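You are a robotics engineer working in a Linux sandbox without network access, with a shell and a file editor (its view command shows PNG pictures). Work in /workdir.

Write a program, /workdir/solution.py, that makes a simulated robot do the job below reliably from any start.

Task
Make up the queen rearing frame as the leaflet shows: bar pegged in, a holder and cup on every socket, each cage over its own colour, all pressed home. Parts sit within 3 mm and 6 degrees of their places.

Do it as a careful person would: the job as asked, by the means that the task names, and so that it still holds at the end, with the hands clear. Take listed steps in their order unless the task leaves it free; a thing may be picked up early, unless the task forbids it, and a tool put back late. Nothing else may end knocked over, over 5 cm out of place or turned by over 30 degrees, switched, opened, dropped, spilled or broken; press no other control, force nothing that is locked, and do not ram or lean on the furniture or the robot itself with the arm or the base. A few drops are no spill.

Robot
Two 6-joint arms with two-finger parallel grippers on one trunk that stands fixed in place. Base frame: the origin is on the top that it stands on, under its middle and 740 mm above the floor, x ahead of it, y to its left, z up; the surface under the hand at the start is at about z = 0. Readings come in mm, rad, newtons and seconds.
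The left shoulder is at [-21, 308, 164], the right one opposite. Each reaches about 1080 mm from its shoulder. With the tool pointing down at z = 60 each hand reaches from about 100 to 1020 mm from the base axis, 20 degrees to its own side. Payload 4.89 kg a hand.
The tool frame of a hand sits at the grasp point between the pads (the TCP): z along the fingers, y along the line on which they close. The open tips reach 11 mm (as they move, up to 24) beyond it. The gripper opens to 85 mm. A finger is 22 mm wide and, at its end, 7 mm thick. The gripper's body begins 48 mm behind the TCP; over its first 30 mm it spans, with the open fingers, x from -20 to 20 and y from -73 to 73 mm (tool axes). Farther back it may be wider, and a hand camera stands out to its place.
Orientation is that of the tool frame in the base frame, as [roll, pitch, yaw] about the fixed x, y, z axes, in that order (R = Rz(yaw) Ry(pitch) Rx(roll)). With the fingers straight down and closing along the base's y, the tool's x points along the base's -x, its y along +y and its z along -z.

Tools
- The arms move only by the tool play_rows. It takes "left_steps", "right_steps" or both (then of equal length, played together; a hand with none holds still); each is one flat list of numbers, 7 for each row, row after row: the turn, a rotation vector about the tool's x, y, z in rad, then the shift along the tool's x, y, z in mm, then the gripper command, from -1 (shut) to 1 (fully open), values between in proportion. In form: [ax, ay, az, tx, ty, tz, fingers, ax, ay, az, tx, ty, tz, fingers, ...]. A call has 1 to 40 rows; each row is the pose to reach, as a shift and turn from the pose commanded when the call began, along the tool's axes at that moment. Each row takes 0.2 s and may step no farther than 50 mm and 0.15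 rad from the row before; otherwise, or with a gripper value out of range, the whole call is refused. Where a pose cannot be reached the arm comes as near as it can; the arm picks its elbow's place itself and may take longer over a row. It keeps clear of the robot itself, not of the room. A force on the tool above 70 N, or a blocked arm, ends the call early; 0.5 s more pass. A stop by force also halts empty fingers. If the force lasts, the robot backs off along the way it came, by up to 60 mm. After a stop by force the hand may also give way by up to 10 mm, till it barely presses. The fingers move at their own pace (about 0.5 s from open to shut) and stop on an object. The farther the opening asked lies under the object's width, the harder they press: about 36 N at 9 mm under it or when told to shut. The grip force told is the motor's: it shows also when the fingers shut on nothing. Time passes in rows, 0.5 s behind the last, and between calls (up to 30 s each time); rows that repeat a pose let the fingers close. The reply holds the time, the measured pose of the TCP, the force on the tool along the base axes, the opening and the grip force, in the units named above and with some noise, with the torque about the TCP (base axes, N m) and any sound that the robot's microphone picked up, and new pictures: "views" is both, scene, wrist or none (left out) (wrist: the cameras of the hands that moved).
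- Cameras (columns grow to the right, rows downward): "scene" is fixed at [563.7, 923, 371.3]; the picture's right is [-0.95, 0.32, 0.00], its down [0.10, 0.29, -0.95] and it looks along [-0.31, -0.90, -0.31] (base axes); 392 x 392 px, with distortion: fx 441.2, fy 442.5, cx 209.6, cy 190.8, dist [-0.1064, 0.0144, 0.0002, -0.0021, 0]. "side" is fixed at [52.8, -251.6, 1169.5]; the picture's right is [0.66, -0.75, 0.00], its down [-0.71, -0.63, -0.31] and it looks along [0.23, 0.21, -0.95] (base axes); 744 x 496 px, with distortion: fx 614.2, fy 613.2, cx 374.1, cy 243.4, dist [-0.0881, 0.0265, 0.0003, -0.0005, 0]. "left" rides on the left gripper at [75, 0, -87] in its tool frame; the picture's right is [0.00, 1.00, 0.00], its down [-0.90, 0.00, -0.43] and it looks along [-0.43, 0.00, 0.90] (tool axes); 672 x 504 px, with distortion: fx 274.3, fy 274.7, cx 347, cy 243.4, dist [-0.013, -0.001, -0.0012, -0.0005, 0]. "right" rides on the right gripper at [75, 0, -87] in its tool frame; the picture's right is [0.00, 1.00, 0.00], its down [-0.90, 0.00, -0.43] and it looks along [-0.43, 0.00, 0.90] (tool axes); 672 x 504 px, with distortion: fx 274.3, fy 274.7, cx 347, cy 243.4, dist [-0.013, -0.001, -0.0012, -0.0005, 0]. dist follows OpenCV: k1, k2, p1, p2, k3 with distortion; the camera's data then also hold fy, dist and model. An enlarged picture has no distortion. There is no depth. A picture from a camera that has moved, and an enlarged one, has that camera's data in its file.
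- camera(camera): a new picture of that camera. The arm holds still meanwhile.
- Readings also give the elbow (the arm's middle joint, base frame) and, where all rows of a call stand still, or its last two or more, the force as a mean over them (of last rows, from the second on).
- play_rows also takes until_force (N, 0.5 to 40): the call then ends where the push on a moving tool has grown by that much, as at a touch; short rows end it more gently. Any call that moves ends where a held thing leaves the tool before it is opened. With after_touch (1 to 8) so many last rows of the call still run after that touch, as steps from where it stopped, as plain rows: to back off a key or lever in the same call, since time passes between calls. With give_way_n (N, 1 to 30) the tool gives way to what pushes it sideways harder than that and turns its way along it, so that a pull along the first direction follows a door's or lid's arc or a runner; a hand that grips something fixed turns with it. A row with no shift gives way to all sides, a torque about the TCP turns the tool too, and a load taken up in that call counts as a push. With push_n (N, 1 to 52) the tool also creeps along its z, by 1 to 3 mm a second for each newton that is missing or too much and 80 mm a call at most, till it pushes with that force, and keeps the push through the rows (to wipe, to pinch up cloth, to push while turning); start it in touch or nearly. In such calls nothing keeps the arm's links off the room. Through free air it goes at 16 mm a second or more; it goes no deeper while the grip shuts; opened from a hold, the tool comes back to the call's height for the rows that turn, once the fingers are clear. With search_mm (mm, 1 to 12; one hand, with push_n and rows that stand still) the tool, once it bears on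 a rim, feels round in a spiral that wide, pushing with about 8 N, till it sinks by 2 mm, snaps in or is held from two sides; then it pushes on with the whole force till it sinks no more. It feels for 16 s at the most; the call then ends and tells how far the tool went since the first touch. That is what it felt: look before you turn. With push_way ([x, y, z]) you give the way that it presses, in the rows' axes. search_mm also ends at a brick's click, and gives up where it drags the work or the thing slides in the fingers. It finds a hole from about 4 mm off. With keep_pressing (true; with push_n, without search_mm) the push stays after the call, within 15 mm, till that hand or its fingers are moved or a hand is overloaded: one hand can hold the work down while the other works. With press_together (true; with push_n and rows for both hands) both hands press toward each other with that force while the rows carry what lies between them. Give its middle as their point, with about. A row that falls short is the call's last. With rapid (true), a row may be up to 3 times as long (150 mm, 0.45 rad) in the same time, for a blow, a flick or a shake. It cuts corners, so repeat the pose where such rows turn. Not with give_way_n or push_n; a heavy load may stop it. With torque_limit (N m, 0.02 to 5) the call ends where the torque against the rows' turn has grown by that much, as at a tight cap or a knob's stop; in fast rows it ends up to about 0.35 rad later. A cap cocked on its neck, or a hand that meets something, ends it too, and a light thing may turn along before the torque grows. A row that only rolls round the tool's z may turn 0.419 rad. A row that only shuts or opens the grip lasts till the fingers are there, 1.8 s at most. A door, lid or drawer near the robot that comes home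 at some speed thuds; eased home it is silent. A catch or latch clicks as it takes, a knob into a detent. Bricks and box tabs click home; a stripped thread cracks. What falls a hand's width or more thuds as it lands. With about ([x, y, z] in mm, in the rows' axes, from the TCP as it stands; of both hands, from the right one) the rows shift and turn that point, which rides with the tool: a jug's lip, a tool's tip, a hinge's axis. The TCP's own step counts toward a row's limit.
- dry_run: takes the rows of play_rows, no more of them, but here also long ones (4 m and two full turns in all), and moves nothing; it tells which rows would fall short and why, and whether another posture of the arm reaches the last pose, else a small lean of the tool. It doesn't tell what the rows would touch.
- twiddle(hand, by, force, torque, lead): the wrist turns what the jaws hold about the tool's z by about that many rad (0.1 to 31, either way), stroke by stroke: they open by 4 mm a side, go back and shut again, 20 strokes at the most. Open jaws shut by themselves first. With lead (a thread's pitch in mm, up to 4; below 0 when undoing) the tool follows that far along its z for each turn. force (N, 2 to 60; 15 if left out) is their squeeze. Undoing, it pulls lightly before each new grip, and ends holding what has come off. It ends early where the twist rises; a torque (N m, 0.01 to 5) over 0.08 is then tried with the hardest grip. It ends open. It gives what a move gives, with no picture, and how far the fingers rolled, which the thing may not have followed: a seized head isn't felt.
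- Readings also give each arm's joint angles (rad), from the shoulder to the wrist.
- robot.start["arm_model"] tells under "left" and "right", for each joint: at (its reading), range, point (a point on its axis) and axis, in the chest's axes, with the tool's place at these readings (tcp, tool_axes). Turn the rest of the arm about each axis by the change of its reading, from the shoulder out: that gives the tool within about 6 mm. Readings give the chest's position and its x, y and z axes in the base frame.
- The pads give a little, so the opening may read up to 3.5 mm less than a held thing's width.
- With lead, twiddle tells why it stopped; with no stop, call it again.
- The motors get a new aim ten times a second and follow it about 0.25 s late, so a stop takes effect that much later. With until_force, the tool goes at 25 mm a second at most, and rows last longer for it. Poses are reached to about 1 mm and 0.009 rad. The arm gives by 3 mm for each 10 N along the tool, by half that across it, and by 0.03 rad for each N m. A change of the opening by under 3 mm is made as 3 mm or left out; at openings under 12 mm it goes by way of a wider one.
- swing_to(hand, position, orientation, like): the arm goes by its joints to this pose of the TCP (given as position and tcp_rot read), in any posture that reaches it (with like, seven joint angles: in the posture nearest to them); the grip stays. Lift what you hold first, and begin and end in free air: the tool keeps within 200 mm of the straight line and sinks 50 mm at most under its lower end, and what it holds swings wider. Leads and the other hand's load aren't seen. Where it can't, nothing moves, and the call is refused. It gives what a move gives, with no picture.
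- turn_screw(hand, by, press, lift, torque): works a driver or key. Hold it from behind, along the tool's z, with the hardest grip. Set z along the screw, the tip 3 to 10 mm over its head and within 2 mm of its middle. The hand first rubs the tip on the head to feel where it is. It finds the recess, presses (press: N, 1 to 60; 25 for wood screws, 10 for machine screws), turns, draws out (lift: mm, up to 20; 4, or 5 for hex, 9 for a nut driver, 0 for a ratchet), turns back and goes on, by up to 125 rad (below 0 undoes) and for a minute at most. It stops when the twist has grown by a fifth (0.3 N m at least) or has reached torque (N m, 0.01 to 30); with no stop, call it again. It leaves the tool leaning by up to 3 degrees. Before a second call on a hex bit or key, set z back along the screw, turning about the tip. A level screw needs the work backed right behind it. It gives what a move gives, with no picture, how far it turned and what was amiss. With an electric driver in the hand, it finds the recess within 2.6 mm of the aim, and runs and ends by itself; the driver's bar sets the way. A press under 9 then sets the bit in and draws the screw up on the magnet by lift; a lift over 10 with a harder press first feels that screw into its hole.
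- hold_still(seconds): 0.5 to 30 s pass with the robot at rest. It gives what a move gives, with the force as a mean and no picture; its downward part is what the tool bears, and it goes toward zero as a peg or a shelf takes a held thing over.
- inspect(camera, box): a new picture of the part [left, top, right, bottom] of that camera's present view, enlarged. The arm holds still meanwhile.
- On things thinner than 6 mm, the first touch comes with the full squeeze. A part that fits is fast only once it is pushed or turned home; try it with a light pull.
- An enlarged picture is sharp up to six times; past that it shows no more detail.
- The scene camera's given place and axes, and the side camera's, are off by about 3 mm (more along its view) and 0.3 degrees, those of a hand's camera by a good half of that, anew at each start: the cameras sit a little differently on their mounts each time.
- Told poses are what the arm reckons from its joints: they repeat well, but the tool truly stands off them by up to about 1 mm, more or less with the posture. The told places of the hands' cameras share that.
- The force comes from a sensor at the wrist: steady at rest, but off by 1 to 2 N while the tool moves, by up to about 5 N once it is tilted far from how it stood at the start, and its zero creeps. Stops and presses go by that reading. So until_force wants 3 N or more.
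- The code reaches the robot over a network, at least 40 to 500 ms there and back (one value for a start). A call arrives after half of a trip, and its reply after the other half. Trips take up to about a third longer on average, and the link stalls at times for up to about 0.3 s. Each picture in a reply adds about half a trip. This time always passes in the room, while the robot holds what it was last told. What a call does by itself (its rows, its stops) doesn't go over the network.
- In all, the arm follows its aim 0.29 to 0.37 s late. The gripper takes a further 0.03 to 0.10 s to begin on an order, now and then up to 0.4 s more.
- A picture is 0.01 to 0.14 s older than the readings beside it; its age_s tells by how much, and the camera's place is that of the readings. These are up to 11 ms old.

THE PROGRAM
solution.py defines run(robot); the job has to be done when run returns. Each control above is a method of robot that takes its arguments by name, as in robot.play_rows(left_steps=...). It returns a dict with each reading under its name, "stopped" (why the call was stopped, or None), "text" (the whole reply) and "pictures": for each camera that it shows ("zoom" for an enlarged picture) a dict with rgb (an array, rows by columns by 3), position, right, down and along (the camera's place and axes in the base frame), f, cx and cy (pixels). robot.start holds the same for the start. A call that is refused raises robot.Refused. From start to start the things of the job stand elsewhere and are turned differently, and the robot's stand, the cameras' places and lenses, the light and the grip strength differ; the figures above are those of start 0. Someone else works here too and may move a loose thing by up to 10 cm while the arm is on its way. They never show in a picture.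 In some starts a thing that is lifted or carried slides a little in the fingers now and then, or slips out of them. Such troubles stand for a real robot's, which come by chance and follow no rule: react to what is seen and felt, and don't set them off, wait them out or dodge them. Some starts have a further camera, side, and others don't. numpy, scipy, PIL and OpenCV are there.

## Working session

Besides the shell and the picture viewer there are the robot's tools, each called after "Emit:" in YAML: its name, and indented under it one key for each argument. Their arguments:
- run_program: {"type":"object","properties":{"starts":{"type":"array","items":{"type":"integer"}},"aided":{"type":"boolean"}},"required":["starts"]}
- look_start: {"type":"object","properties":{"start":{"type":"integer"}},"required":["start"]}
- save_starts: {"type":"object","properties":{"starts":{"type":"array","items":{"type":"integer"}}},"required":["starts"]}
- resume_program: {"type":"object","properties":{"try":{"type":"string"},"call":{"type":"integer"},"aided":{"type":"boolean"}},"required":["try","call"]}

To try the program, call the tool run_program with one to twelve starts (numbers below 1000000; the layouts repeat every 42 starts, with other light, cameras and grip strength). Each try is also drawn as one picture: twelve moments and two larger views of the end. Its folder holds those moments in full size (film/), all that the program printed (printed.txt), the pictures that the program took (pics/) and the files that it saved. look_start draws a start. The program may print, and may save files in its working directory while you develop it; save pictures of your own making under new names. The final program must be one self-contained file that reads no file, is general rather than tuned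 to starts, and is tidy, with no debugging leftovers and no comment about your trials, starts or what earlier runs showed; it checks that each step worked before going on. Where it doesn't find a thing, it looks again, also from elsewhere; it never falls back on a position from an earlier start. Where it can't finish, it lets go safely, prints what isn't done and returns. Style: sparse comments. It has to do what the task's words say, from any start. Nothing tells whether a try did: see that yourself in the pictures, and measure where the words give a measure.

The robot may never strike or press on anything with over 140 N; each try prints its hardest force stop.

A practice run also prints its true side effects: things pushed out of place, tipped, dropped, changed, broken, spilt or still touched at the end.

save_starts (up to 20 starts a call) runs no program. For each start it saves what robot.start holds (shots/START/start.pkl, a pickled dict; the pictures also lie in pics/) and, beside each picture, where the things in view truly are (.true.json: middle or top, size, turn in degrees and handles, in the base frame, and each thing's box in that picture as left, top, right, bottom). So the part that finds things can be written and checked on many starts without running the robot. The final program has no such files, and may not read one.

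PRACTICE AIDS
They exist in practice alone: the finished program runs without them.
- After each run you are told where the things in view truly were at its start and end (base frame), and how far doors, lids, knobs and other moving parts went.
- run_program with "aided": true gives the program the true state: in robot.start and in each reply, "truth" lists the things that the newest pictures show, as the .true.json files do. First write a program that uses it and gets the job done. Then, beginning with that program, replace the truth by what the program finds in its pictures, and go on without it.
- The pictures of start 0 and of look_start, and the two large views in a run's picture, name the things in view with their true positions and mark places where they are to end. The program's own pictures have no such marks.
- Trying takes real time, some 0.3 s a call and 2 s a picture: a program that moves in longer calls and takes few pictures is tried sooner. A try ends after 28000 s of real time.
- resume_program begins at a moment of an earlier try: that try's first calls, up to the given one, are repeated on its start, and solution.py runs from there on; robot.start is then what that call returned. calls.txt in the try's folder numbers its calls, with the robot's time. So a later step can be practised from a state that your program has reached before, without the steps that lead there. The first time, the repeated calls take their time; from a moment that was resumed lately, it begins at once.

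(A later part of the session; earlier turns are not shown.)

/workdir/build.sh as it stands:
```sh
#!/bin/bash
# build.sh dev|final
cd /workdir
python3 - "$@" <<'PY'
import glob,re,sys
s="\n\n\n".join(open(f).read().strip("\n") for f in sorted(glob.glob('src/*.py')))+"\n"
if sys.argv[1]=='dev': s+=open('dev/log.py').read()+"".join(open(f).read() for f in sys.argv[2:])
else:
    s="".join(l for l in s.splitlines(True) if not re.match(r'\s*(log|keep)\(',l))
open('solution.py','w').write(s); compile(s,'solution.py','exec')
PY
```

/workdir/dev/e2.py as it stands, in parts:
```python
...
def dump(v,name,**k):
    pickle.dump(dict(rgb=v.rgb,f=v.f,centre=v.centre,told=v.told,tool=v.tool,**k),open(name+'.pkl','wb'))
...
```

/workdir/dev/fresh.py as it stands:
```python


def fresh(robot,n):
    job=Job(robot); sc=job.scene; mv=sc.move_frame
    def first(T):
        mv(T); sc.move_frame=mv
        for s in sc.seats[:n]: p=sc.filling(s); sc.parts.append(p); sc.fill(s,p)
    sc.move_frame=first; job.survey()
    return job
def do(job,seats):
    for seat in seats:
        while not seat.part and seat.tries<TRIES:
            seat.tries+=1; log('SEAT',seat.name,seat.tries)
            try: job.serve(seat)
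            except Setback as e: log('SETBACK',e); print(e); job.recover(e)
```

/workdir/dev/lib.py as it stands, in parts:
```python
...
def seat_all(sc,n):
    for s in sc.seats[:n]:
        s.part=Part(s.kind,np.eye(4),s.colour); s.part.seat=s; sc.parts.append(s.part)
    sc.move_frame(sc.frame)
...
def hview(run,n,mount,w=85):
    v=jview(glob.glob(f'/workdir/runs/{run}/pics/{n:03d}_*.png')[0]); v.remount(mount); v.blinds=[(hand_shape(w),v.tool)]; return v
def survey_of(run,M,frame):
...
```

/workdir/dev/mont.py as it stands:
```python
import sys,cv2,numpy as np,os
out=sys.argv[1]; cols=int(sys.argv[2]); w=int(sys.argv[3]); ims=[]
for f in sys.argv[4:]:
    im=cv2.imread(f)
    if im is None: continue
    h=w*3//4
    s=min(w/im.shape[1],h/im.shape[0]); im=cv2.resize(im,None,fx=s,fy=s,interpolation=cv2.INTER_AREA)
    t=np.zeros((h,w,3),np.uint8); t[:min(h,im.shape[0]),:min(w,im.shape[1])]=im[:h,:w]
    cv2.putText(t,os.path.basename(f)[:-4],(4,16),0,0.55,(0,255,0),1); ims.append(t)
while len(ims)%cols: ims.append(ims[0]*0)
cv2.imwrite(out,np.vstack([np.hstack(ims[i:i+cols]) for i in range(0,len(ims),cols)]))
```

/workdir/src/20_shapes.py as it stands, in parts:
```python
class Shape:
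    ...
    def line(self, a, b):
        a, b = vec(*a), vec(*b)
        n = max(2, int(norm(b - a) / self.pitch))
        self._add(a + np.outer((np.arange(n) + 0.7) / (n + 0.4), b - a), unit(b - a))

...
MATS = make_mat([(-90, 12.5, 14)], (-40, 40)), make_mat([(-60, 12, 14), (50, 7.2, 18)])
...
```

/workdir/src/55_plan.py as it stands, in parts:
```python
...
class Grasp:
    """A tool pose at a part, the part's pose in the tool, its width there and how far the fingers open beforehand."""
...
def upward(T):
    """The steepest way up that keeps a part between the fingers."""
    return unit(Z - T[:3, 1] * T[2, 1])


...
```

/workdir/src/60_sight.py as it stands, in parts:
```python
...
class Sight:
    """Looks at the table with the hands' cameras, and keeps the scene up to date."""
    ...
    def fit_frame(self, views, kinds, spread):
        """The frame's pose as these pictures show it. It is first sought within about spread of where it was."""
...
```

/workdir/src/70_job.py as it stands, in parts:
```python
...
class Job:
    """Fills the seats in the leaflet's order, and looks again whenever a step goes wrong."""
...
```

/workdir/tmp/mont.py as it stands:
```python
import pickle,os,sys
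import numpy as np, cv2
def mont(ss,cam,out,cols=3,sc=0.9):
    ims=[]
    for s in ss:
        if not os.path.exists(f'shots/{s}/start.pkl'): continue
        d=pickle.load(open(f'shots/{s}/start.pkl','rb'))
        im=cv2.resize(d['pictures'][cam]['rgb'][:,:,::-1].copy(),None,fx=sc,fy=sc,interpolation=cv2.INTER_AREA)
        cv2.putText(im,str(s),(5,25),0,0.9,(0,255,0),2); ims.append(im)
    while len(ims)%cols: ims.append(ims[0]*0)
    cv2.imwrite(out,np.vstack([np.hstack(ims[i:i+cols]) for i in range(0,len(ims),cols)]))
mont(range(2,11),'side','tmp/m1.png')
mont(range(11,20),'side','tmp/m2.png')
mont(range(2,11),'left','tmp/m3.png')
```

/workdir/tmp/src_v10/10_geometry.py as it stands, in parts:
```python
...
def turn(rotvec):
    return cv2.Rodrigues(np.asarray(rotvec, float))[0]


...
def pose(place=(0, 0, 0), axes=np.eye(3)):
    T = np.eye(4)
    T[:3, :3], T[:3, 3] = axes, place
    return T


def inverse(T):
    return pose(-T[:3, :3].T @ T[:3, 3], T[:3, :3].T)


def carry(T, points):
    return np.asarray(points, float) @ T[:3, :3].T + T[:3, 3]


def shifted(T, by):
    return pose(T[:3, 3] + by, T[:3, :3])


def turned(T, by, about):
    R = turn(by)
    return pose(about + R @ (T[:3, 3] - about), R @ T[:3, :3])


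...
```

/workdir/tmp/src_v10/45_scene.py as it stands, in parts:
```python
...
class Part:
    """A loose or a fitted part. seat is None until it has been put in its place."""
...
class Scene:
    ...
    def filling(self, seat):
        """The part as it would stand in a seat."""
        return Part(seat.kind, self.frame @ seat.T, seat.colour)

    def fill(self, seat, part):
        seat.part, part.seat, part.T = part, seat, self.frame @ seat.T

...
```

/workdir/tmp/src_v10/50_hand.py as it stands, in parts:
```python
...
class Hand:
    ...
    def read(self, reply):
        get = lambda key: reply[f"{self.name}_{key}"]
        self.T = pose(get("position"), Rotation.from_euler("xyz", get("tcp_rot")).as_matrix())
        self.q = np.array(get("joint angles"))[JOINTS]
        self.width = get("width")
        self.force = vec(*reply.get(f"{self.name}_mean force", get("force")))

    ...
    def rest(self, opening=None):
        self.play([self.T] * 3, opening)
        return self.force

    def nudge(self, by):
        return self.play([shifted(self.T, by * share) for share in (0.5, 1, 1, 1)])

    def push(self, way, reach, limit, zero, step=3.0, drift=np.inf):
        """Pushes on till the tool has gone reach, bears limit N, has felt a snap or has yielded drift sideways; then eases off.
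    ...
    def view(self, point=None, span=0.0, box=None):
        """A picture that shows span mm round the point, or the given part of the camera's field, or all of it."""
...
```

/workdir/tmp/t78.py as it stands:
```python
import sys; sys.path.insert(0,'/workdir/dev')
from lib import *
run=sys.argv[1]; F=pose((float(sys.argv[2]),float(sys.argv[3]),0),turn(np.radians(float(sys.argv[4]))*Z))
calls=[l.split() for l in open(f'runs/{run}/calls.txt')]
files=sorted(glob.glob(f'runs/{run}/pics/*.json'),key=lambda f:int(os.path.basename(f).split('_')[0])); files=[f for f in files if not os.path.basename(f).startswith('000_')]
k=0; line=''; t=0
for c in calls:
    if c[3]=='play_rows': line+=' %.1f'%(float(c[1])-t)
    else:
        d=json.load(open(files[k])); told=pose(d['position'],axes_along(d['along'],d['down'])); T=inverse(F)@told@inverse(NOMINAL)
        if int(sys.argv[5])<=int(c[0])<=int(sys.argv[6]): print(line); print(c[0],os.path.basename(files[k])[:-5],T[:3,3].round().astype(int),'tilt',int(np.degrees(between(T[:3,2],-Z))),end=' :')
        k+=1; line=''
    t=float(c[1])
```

```bash
cd /workdir && cat > tmp/t83.py <<'EOF'
import glob,re,numpy as np,collections
num=r'-?\d+\.?\d*(?:e-?\d+)?'
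n=0;out=[]
for f in sorted(glob.glob('runs/*/log.txt')):
    if int(f.split('/')[1][:3])<32: continue
    L=open(f).read().splitlines(); cur=None
    for i,l in enumerate(L):
        if ' pick ' in l: cur=[] if 'cage' in l else None
        elif cur is not None and ' push ' in l: cur.append([float(x) for x in re.findall(num,l.split('push')[1])][:4])
        elif cur is not None and ' plug ' in l:
            n+=1
            if cur and cur[0][0]>7.6: out.append((f.split('/')[1],i,cur))
            cur=None
print(n,len(out))
for f,i,c in out: print(f,i,' | '.join('%.1f: %.1f,%.1f'%(p[0],np.hypot(p[1],p[2]),p[3]) for p in c[:9]))
EOF
python3 tmp/t83.py
```

```text
335 16
032_start1 665 14.6: 0.8,0.5 | 12.1: 0.6,0.4 | 9.1: 0.3,0.1 | 5.6: 0.3,0.4 | 3.5: 0.4,1.4 | 2.9: 0.8,11.0
032_start21 912 14.2: 0.8,0.1 | 10.8: 0.4,0.4 | 8.9: 0.4,0.4 | 5.4: 0.2,0.2 | 2.8: 0.4,2.9 | 2.7: 0.6,8.1
032_start23 839 14.2: 0.3,-0.0 | 11.1: 1.6,0.6 | 8.3: 0.2,0.0 | 5.8: 0.6,0.1 | 2.5: 0.4,0.2 | 1.9: 0.8,10.5
041_start41 824 13.1: 0.1,-0.1 | 10.5: 0.1,0.1 | 7.8: 0.3,0.1 | 4.8: 0.4,0.1 | 2.0: 0.2,-0.1 | 1.7: 0.8,5.0 | 1.5: 0.5,10.0
048_start42 799 21.7: 0.9,0.3 | 18.2: 0.8,0.6 | 15.3: 0.9,0.5 | 12.3: 0.5,0.7 | 9.4: 0.8,0.4 | 6.5: 0.9,0.3 | 3.5: 1.0,0.9 | 3.3: 0.9,9.4
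048_start45 925 14.0: 0.2,-1.0 | 11.2: 0.3,-0.4 | 8.0: 0.2,0.0 | 5.3: 0.2,0.3 | 2.4: 0.4,0.7 | 2.3: 1.1,9.6
048_start45 1011 13.6: 0.3,-0.2 | 10.5: 0.4,0.5 | 7.7: 0.3,0.4 | 4.7: 0.6,0.4 | 2.2: 2.2,0.9 | 2.0: 0.2,9.2
048_start77 842 13.9: 0.9,-0.2 | 10.8: 0.8,1.6 | 8.7: 0.8,0.1 | 5.6: 0.4,0.6 | 2.1: 0.8,-0.6 | 1.7: 0.4,4.2 | 1.7: 1.4,8.9
049_start124 744 21.7: 0.5,1.9 | 21.5: 2.9,8.8
049_start85 735 13.5: 0.6,-0.7 | 10.7: 0.2,0.6 | 7.7: 0.4,0.5 | 4.9: 0.4,0.4 | 2.0: 0.5,1.6 | 1.6: 1.1,8.6
049_start89 788 13.8: 0.4,-0.7 | 10.6: 0.1,-0.6 | 7.7: 0.3,0.0 | 4.6: 0.5,0.1 | 2.1: 0.3,2.0 | 1.9: 1.6,11.3
049_start93 760 8.7: 0.3,1.3 | 8.4: 0.5,8.6
049_start93 894 14.3: 1.4,-0.3 | 11.5: 0.7,-0.6 | 8.4: 0.7,-0.2 | 5.1: 0.3,0.1 | 2.8: 0.9,1.8 | 2.6: 1.0,10.3
053_start102 704 22.7: 0.2,0.1 | 18.7: 0.5,0.5 | 15.7: 0.4,0.5 | 13.1: 0.1,0.9 | 10.2: 0.4,0.9 | 7.0: 0.5,0.4 | 4.0: 0.4,0.2 | 2.5: 0.1,5.6 | 2.3: 0.1,9.1
056_start115 821 20.8: 0.7,-0.4 | 18.1: 0.2,0.2 | 14.9: 0.3,0.5 | 11.7: 0.4,0.3 | 9.2: 0.5,0.5 | 5.9: 0.2,0.2 | 2.4: 0.3,0.4 | 1.9: 0.1,4.7 | 1.9: 0.5,7.6
056_start120 848 14.7: 0.0,-0.4 | 11.7: 0.7,-0.2 | 8.7: 0.6,0.1 | 5.5: 1.0,-0.1 | 3.0: 1.4,1.6 | 2.8: 1.7,10.8
```

```bash
cd /workdir; cat dev/restore.py dev/resume.py; cat dev/e52.py; grep -n "view" runs/049_start93/log.txt | awk -F: '$1>745 && $1<770'; awk '$2>1982 && $2<1998' runs/049_start93/calls.txt; ls runs/049_start93; cat runs/066_start265/printed.txt; python3 tmp/t78.py 066_start265 381 -79 -91 960 1180 | awk '{ if ($0 ~ /tilt (5[0-9]|6[0-9]|4[0-9])/) print }' | cut -c1-170
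```

```text
def restore(robot,run,clock=None):
    clock=clock or robot.start['clock']
    job=Job(robot); sc=job.scene; run='/workdir/runs/'+run
    S=pickle.load(open(run+'/scenes.pkl','rb')); V=[m for m in pickle.load(open(run+'/views.pkl','rb')) if m['clock']<=clock+1]
    s=([k for k in S if k['clock']<=clock+4] or S[:1])[-1]
    sc.bench,sc.easel,sc.mats,sc.frame=s['bench'],s['easel'],dict(zip(MATS,s['mats'])),V[-1]['frame']
    for h in job.hands: h.mount=[m for m in V if m['hand']==h.name][-1]['mount']
    for i in V[-1]['seated']: p=Part(sc.seats[i].kind,np.eye(4),sc.seats[i].colour); sc.parts.append(p); sc.fill(sc.seats[i],p)
    job.stock=[Part(k,T,c) for k,T,c,seat in s['parts'] if seat is None]
    job.sight.surveys=1
    return job
_init=Hand.__init__
def _resumed(self,robot,name,scene):
    _init(self,robot,name,scene)
def run(robot):
    job=fresh(robot,2); do(job,job.scene.seats[2:3]); job.leave()
746:1960         view 219 follow call 1099
749:1975         view 220 aim call 1107
752:1975         view 221 frame_past call 1108
754:1983         view 222 sight_in call 1112
762:1997         view 223 sight_in call 1121
1112 1982.3 s play_rows
1113 1983.4 s play_rows
1114 1983.5 s inspect
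1115 1985.9 s play_rows
1116 1986.9 s play_rows
1117 1988.0 s play_rows
1118 1989.3 s play_rows
1119 1992.6 s play_rows
1120 1994.1 s play_rows
1121 1995.6 s play_rows
1122 1997.7 s play_rows
calls.txt
film
film.png
log.txt
pics
printed.txt
scenes.pkl
solution.py
views.pkl
the cage on green: the green cage does not go in; looking again
The frame is made up.
968 1027_zoom [ 35  12 162] tilt 60 : 2.6 1.2 1.2 1.4 1.7 1.6 1.6 1.3
977 1036_zoom [ 34  13 162] tilt 60 : 2.6 1.2 1.2 1.4 1.8 1.6 1.6 1.4 3.2 5.6 2.7 1.4 1.6 1.6 1.6 1.6 1.6 1.6 1.6 1.5 2.1 1.9 2.9
1047 1108_zoom [ 47  14 205] tilt 52 :
1048 1109_right [ 47  14 205] tilt 52 : 5.3
1050 1111_zoom [ 47  14 160] tilt 52 : 1.8 1.2 1.4 3.4 1.4 1.6 1.6 1.6 1.6 1.6 2.0 1.6 2.6
1089 1151_zoom [  5 -20 198] tilt 60 :
1090 1152_right [  5 -20 197] tilt 60 : 5.6 1.2 1.2
1094 1156_zoom [  5 -20 153] tilt 60 : 1.9 1.4 3.4 1.4 1.6 1.6 1.6 1.6 1.8 2.0 1.6 3.0
1171 1234_zoom [-52  13 201] tilt 60 :
1172 1235_left [-52  13 201] tilt 60 : 5.9 1.2 1.2
1176 1240_zoom [-52  13 155] tilt 59 :
```

```bash
cd /workdir && python3 tmp/t78.py 066_start265 381 -79 -91 925 980 | cut -c1-170; ls runs/066_start265/pics | awk -F_ '$1>=985 && $1<=1040' | grep png | tr '\n' ' '; python3 dev/mont.py tmp/a.png 4 400 $(ls runs/066_start265/pics/*.png | awk -F/ '{split($4,a,"_"); if (a[1]>=990 && a[1]<=1040) print a[1], $0}' | sort -n | cut -d' ' -f2)
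```

```text
 2.7 1.2 1.2 1.4 1.6 1.6 1.6 1.6 1.5 1.7 1.7 6.3 3.8
929 988_zoom [232  77  96] tilt 29 : 3.3
931 990_zoom [232  76  50] tilt 29 : 3.0 1.2 1.8 1.5 1.8 5.3
938 997_zoom [ 36  13 207] tilt 59 :
939 998_right [ 36  13 207] tilt 59 : 4.9
941 1000_zoom [ 36  13 162] tilt 59 : 2.5 1.2 1.2 1.4 1.6 1.6 1.6 1.4
950 1009_zoom [ 35  14 162] tilt 59 : 2.6 1.2 1.2 1.4 1.6 1.6 1.6 1.4
959 1018_zoom [ 34  15 162] tilt 59 : 2.6 1.2 1.2 1.4 1.7 1.6 1.6 1.4
968 1027_zoom [ 35  12 162] tilt 60 : 2.6 1.2 1.2 1.4 1.7 1.6 1.6 1.3
977 1036_zoom [ 34  13 162] tilt 60 :
1000_zoom.png 1009_zoom.png 1018_zoom.png 1027_zoom.png 1036_zoom.png 988_zoom.png 990_zoom.png 997_zoom.png 998_right.png 
```

View /workdir/tmp/a.png

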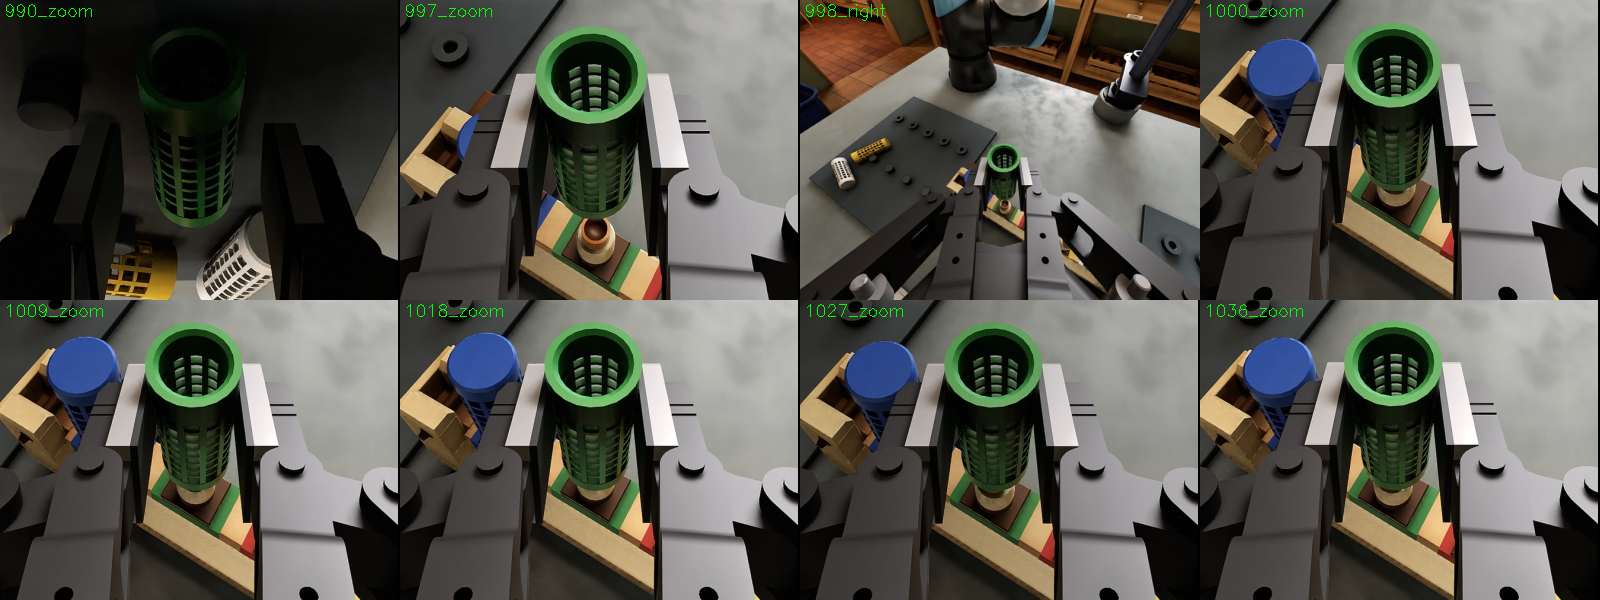

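```bash
cd /workdir && cp -r src tmp/src_v11
cat > tmp/t84.py <<'EOF'
exec(open('/workdir/dev/lib.py').read())
run='066_start260'
M=pickle.load(open('tmp/m260.pkl','rb'))
sc,hands,views=survey_of(run,M,pose((255.3,-13.1,0),turn(np.radians(11)*Z))); seat_all(sc,13)
sg=Sight(sc,[])
v=hview(run,1284,M['left'],23); w=hview(run,1280,M['left'],23)
F=sg.fit_frame([v,w],['frame','bar','holder','cup'],2.1)
seat=sc.seats[16]; print(seat.name)
hold=inverse(v.tool)@shifted(F@seat.T,(seat.depth+5)*Z)
g=hview(run,1270,M['left']).tool; g=shifted(g,-14*upward(g)); print((g@hold)[:3,2:].T)
pickle.dump(dict(bench=sc.bench,easel=sc.easel,mats=[sc.mats[m] for m in MATS],frame=F,M=M,hold=hold,g=g,home=shifted(v.tool,-(seat.depth+5)*Z)),open('tmp/s260.pkl','wb'))
EOF
python3 tmp/t84.py
cat > dev/e53.py <<'EOF'
def stuck(robot):
    s=pickle.load(open('/workdir/tmp/s260.pkl','rb'))
    job=Job(robot); sc=job.scene
    sc.bench,sc.easel,sc.mats,sc.frame=s['bench'],s['easel'],dict(zip(MATS,s['mats'])),s['frame']
    for h in job.hands: h.mount=s['M'][h.name]
    for t in sc.seats[:16]: p=sc.filling(t); sc.parts.append(p); sc.fill(t,p)
    job.sight.surveys=1
    h=job.hands[0]; seat=sc.seats[16]; seat.doubtful=True; seat.tries=1
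    p=Part('cage',s['g']@s['hold'],'yellow'); sc.parts.append(p)
    h.held,h.hold,h.opening=p,s['hold'],19.5
    h.grasp=Grasp(s['g'],p.T,23.5,32.5,0,0,False)
    return job,h,seat,s['home']
def say(t,h,home): print(t,(h.T-home)[:3,3],'F',h.force,'w',h.width,'snap'*h.snapped)
EOF
cat > dev/e54.py <<'EOF'
def run(robot):
    job,h,seat,home=stuck(robot)
    say('start',h,home); zero=h.rest(); say('rest',h,home)
    look=lambda: h.view(carry(h.T@h.hold,(0,0,10)),90)
    look()
    for a in (0.12,-0.12):
        h.line(turned(shifted(home,(h.T-home)[2,3]*Z),a*Z,(home@h.hold)[:3,3]),5,until_force=7); h.rest(); say('twist',h,home)
        place,load=h.push(-Z,(h.T-home)[2,3]+0.5,7,zero,drift=2.0); print(place-home[:3,3],load); say('pushed',h,home); look()
        if place[2]-home[2,3]<4.5: break
EOF
./build.sh dev dev/fresh.py dev/e53.py dev/e54.py
```

```text
the cage on yellow
[[ -0.79   0.62   0.01]
 [435.07 126.33  11.8 ]]
```

Emit:
resume_program:
  try: "066_start260"
  call: 1225

```text
start 260: the program ran to its end; ended at 2376 s after 16 calls; force stops 0; side effects: queen cage yellow is still touched; picture: runs/067_start260/film.png
truly, at the start (base frame, mm): rearing frame middle [254.0, -15.0, 41.0], turned 11.0 degrees; cell bar middle [449.0, 297.0, 19.0], turned 86.0 degrees; locking peg middle [370.0, 446.0, 15.0], turned 180.0 degrees; locking peg middle [307.0, 209.0, 15.0], turned -18.0 degrees; cell cup middle [324.0, -223.0, 17.0], turned 116.0 degrees; cell cup middle [503.0, -291.0, 9.0], turned 78.0 degrees; cell cup middle [457.0, -326.0, 17.0], turned -34.0 degrees; cell cup middle [447.0, -276.0, 17.0], turned 116.0 degrees; cell cup middle [549.0, -225.0, 9.0], turned 71.0 degrees; cup holder middle [210.0, 468.0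, 16.0], turned -5.0 degrees; queen cage middle [318.0, -343.0, 20.0], turned 175.0 degrees; cup holder middle [173.0, 366.0, 8.0], turned 45.0 degrees; queen cage middle [520.0, -214.0, 12.0], turned -156.0 degrees; cup holder middle [189.0, 299.0, 16.0], turned -54.0 degrees; queen cage middle [446.0, -54.0, 12.0], turned 72.0 degrees; cup holder middle [109.0, 226.0, 8.0], turned 63.0 degrees
truly, at the end (base frame, mm): rearing frame middle [256.0, -14.0, 41.0], turned 11.0 degrees; cell bar middle [256.0, -14.0, 61.0], turned 11.0 degrees; locking peg middle [377.0, 1.0, 66.0], turned 10.0 degrees; locking peg middle [138.0, -44.0, 66.0], turned 11.0 degrees; cell cup middle [342.0, 3.0, 88.0], turned -89.0 degrees; cell cup middle [170.0, -30.0, 88.0], turned -117.0 degrees; cell cup middle [212.0, -22.0, 88.0], turned 172.0 degrees; cell cup middle [299.0, -5.0, 88.0], turned -43.0 degrees; cell cup middle [256.0, -14.0, 88.0], turned 160.0 degrees; cup holder middle [212.0, -22.0, 76.0], turned -35.0 degrees; queen cage middle [318.0, -343.0, 20.0], turned 175.0 degrees; cup holder middle [169.0, -30.0, 76.0], turned 8.0 degrees; queen cage middle [212.0, -22.0, 100.0], turned -30.0 degrees; cup holder middle [256.0, -14.0, 76.0], turned 35.0 degrees; queen cage middle [256.0, -14.0, 99.0], turned 131.0 degrees; cup holder middle [299.0, -5.0, 76.0], turned -50.0 degrees
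start [ 0.3  0.3 18.7] F [-2.4  1.2  0.5] w 23.7 
rest [ 0.3  0.3 18.8] F [-2.3  1.3  0.3] w 23.1 
twist [-1.6 -1.8 18.7] F [-3.2  1.8  0.8] w 23.1 
[-2.6 -0.9  0.9] 8.67
pushed [-2.4 -1.   1.2] F [-1.8  1.6  2.4] w 23.1
```

```bash
cd /workdir; cat runs/067_start260/log.txt | cut -c1-140; cat > dev/e55.py <<'EOF'
def run(robot):
    job,h,seat,home=stuck(robot)
    zero=h.rest(); say('rest',h,home)
    look=lambda: h.view(carry(h.T@h.hold,(0,0,10)),90)
    base=h.T
    for by in (0*X,1.6*X,-1.6*X,1.6*Y,-1.6*Y):
        h.line(shifted(base,by+(h.T-base)[2,3]*Z),5,until_force=7); h.rest(); say('aside',h,home)
        place,load=h.push(-Z,(h.T-home)[2,3]+0.5,7,zero,drift=2.0); print(place-home[:3,3],load); say('pushed',h,home)
        if place[2]-home[2,3]<4.5: break
EOF
./build.sh dev dev/fresh.py dev/e53.py dev/e55.py
```

```text
2358         view 0 <lambda> call 2
2361       push 19.20 [-0.9  0.5  0.4] 23.10 
2363       push 16.30 [-0.6  0.7  0.3] 23.10 
2364       push 13.80 [-0.5  0.6  0.3] 23.10 
2366       push 10.30 [-0.6  1.3  3.1] 23.10 
2368       push 8.30 [-0.5  0.8  0.5] 23.10 
2369       push 5.60 [-1.   1.2  0.2] 23.10 
2371       push 2.50 [-0.5  0.5  0.1] 23.10 
2372       push 1.50 [0.  0.8 4.9] 23.10 
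2374       push 1.40 [-0.1  0.8  8.7] 23.10 
2375         view 1 <lambda> call 14
```

Emit:
resume_program:
  try: "066_start260"
  call: 1225

```text
start 260: the program ran to its end; ended at 2392 s after 26 calls; force stops 0; side effects: queen cage yellow is still touched; picture: runs/068_start260/film.png
truly, at the start (base frame, mm): rearing frame middle [254.0, -15.0, 41.0], turned 11.0 degrees; cell bar middle [449.0, 297.0, 19.0], turned 86.0 degrees; locking peg middle [370.0, 446.0, 15.0], turned 180.0 degrees; locking peg middle [307.0, 209.0, 15.0], turned -18.0 degrees; cell cup middle [324.0, -223.0, 17.0], turned 116.0 degrees; cell cup middle [503.0, -291.0, 9.0], turned 78.0 degrees; cell cup middle [457.0, -326.0, 17.0], turned -34.0 degrees; cell cup middle [447.0, -276.0, 17.0], turned 116.0 degrees; cell cup middle [549.0, -225.0, 9.0], turned 71.0 degrees; cup holder middle [210.0, 468.0, 16.0], turned -5.0 degrees; queen cage middle [318.0, -343.0, 20.0], turned 175.0 degrees; cup holder middle [173.0, 366.0, 8.0], turned 45.0 degrees; queen cage middle [520.0, -214.0, 12.0], turned -156.0 degrees; cup holder middle [189.0, 299.0, 16.0], turned -54.0 degrees; queen cage middle [446.0, -54.0, 12.0], turned 72.0 degrees; cup holder middle [109.0, 226.0, 8.0], turned 63.0 degrees
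truly, at the end (base frame, mm): rearing frame middle [256.0, -14.0, 41.0], turned 11.0 degrees; cell bar middle [257.0, -14.0, 61.0], turned 11.0 degrees; locking peg middle [377.0, 1.0, 66.0], turned 10.0 degrees; locking peg middle [138.0, -44.0, 66.0], turned 11.0 degrees; cell cup middle [343.0, 2.0, 88.0], turned -89.0 degrees; cell cup middle [171.0, -31.0, 88.0], turned -117.0 degrees; cell cup middle [212.0, -22.0, 88.0], turned 171.0 degrees; cell cup middle [300.0, -6.0, 88.0], turned -44.0 degrees; cell cup middle [256.0, -14.0, 88.0], turned 160.0 degrees; cup holder middle [213.0, -22.0, 76.0], turned -36.0 degrees; queen cage middle [318.0, -343.0, 20.0], turned 175.0 degrees; cup holder middle [170.0, -30.0, 76.0], turned 8.0 degrees; queen cage middle [214.0, -23.0, 116.0], turned -37.0 degrees; cup holder middle [257.0, -14.0, 76.0], turned 35.0 degrees; queen cage middle [257.0, -14.0, 99.0], turned 131.0 degrees; cup holder middle [300.0, -6.0, 76.0], turned -50.0 degrees
rest [ 0.3  0.3 18.8] F [-2.3  1.3  0.3] w 23.1 
aside [ 0.3  0.3 18.8] F [-2.3  1.3  0.5] w 23.1 
[-0.4  0.9 17.9] 9.1
pushed [-0.1  0.5 18.1] F [-2.3  1.4  1.6] w 23.1 
aside [ 1.7  0.  18.2] F [-4.2  1.6  1.1] w 23.1 
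[ 1.3  0.4 17.8] 8.8
pushed [ 1.3  0.4 17.9] F [-2.5  1.1  1.6] w 23.1 
aside [-1.   0.3 17.8] F [0.4 2.  1.2] w 23.1 
[-1.3  0.8 17.3] 8.8
pushed [-1.   0.8 17.4] F [-0.8  1.5  2.3] w 23.1 
aside [ 0.4  2.3 17.5] F [-3.1  0.9  1.8] w 23.1 
[ 0.3  2.3 17. ] 7.58
pushed [ 0.3  2.3 17.1] F [-2.   1.4  2.1] w 23.1 
aside [ 0.3 -1.7 17.6] F [-2.2  3.7  1.8] w 23.1 
[ 0.3 -1.1 16.3] 8.51
pushed [ 0.4 -1.1 16.3] F [-2.7  1.2  0.5] w 23.1
```

```bash
cd /workdir; cat runs/068_start260/log.txt | cut -c1-140; cat > dev/e56.py <<'EOF'
def run(robot):
    job,h,seat,home=stuck(robot)
    zero=h.rest(); say('rest',h,home)
    look=lambda: h.view(carry(h.T@h.hold,(0,0,0)),90)
    for i in range(14):
        h.nudge(1.2*Z); say('up',h,home)
    look()
EOF
./build.sh dev dev/fresh.py dev/e53.py dev/e56.py
```

```text
2360       push 19.30 [0.  0.  0.2] 23.10 
2362       push 18.60 [-0.4  0.5  5.9] 23.10 
2363       push 18.40 [-0.3  0.4  9.1] 23.10 
2368       push 18.70 [-2.   0.3  0.8] 23.10 
2369       push 18.30 [-1.5  0.5  8.8] 23.10 
2373       push 18.30 [2.7 0.7 0.9] 23.10 
2375       push 18.00 [0.9 1.1 6.3] 23.10 
2377       push 17.80 [0.9 1.  8.8] 23.10 
2381       push 18.00 [-0.8 -0.4  1.4] 23.10 
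2382       push 17.50 [-0.5 -0.3  7.6] 23.10 
2387       push 18.10 [0.1 2.4 1.5] 23.10 
2388       push 17.10 [-0.4  1.8  6.8] 23.10 
2390       push 16.80 [0.  1.1 8.5] 23.10 
```

Emit:
resume_program:
  try: "066_start260"
  call: 1225

```text
start 260: the program ran to its end; ended at 2381 s after 18 calls; force stops 0; side effects: queen cage yellow is still touched; picture: runs/069_start260/film.png
truly, at the start (base frame, mm): rearing frame middle [254.0, -15.0, 41.0], turned 11.0 degrees; cell bar middle [449.0, 297.0, 19.0], turned 86.0 degrees; locking peg middle [370.0, 446.0, 15.0], turned 180.0 degrees; locking peg middle [307.0, 209.0, 15.0], turned -18.0 degrees; cell cup middle [324.0, -223.0, 17.0], turned 116.0 degrees; cell cup middle [503.0, -291.0, 9.0], turned 78.0 degrees; cell cup middle [457.0, -326.0, 17.0], turned -34.0 degrees; cell cup middle [447.0, -276.0, 17.0], turned 116.0 degrees; cell cup middle [549.0, -225.0, 9.0], turned 71.0 degrees; cup holder middle [210.0, 468.0, 16.0], turned -5.0 degrees; queen cage middle [318.0, -343.0, 20.0], turned 175.0 degrees; cup holder middle [173.0, 366.0, 8.0], turned 45.0 degrees; queen cage middle [520.0, -214.0, 12.0], turned -156.0 degrees; cup holder middle [189.0, 299.0, 16.0], turned -54.0 degrees; queen cage middle [446.0, -54.0, 12.0], turned 72.0 degrees; cup holder middle [109.0, 226.0, 8.0], turned 63.0 degrees
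truly, at the end (base frame, mm): rearing frame middle [256.0, -14.0, 41.0], turned 11.0 degrees; cell bar middle [256.0, -13.0, 61.0], turned 11.0 degrees; locking peg middle [377.0, 1.0, 66.0], turned 10.0 degrees; locking peg middle [138.0, -44.0, 66.0], turned 11.0 degrees; cell cup middle [342.0, 3.0, 88.0], turned -89.0 degrees; cell cup middle [170.0, -30.0, 88.0], turned -117.0 degrees; cell cup middle [213.0, -22.0, 88.0], turned 170.0 degrees; cell cup middle [299.0, -5.0, 88.0], turned -44.0 degrees; cell cup middle [255.0, -13.0, 88.0], turned 160.0 degrees; cup holder middle [213.0, -21.0, 76.0], turned -37.0 degrees; queen cage middle [318.0, -343.0, 20.0], turned 175.0 degrees; cup holder middle [169.0, -29.0, 76.0], turned 8.0 degrees; queen cage middle [213.0, -23.0, 134.0], turned -37.0 degrees; cup holder middle [256.0, -13.0, 76.0], turned 35.0 degrees; queen cage middle [256.0, -13.0, 99.0], turned 131.0 degrees; cup holder middle [299.0, -5.0, 76.0], turned -50.0 degrees
rest [ 0.3  0.3 18.8] F [-2.3  1.3  0.3] w 23.1 
up [ 0.2  0.3 19.6] F [-2.2  1.1 -0.5] w 23.1 
up [ 0.4  0.3 20.7] F [-2.6  1.2 -1.4] w 23.1 
up [ 0.5  0.1 22.9] F [-2.1  1.4 -0.8] w 23.1 
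up [ 0.3  0.3 23.5] F [-2.3  1.9  0.6] w 23.1 
up [ 0.6  0.2 24.3] F [-2.   2.5  0.3] w 23.1 
up [ 0.5  0.4 25.8] F [-2.4  1.9  0.1] w 23.1 
up [ 0.6  0.2 27. ] F [-2.6  2.2  0.5] w 23.1 
up [ 0.6  0.3 27.9] F [-2.6  2.2  0.1] w 23.1 
up [ 0.5  0.2 29.4] F [-2.3  2.  -0.1] w 23.1 
up [ 0.6  0.2 30.5] F [-2.   2.1 -0.2] w 23.1 
up [ 0.6  0.4 31.3] F [-2.4  2.3 -0.5] w 23.1 
up [-0.2 -0.3 32.8] F [-2.3  2.  -0.1] w 23.1 
up [-0.1 -0.4 34. ] F [-2.2  1.6  0.3] w 23.1 
up [-0.3 -0.3 34.6] F [-2.1  1.6  0.5] w 23.1
```

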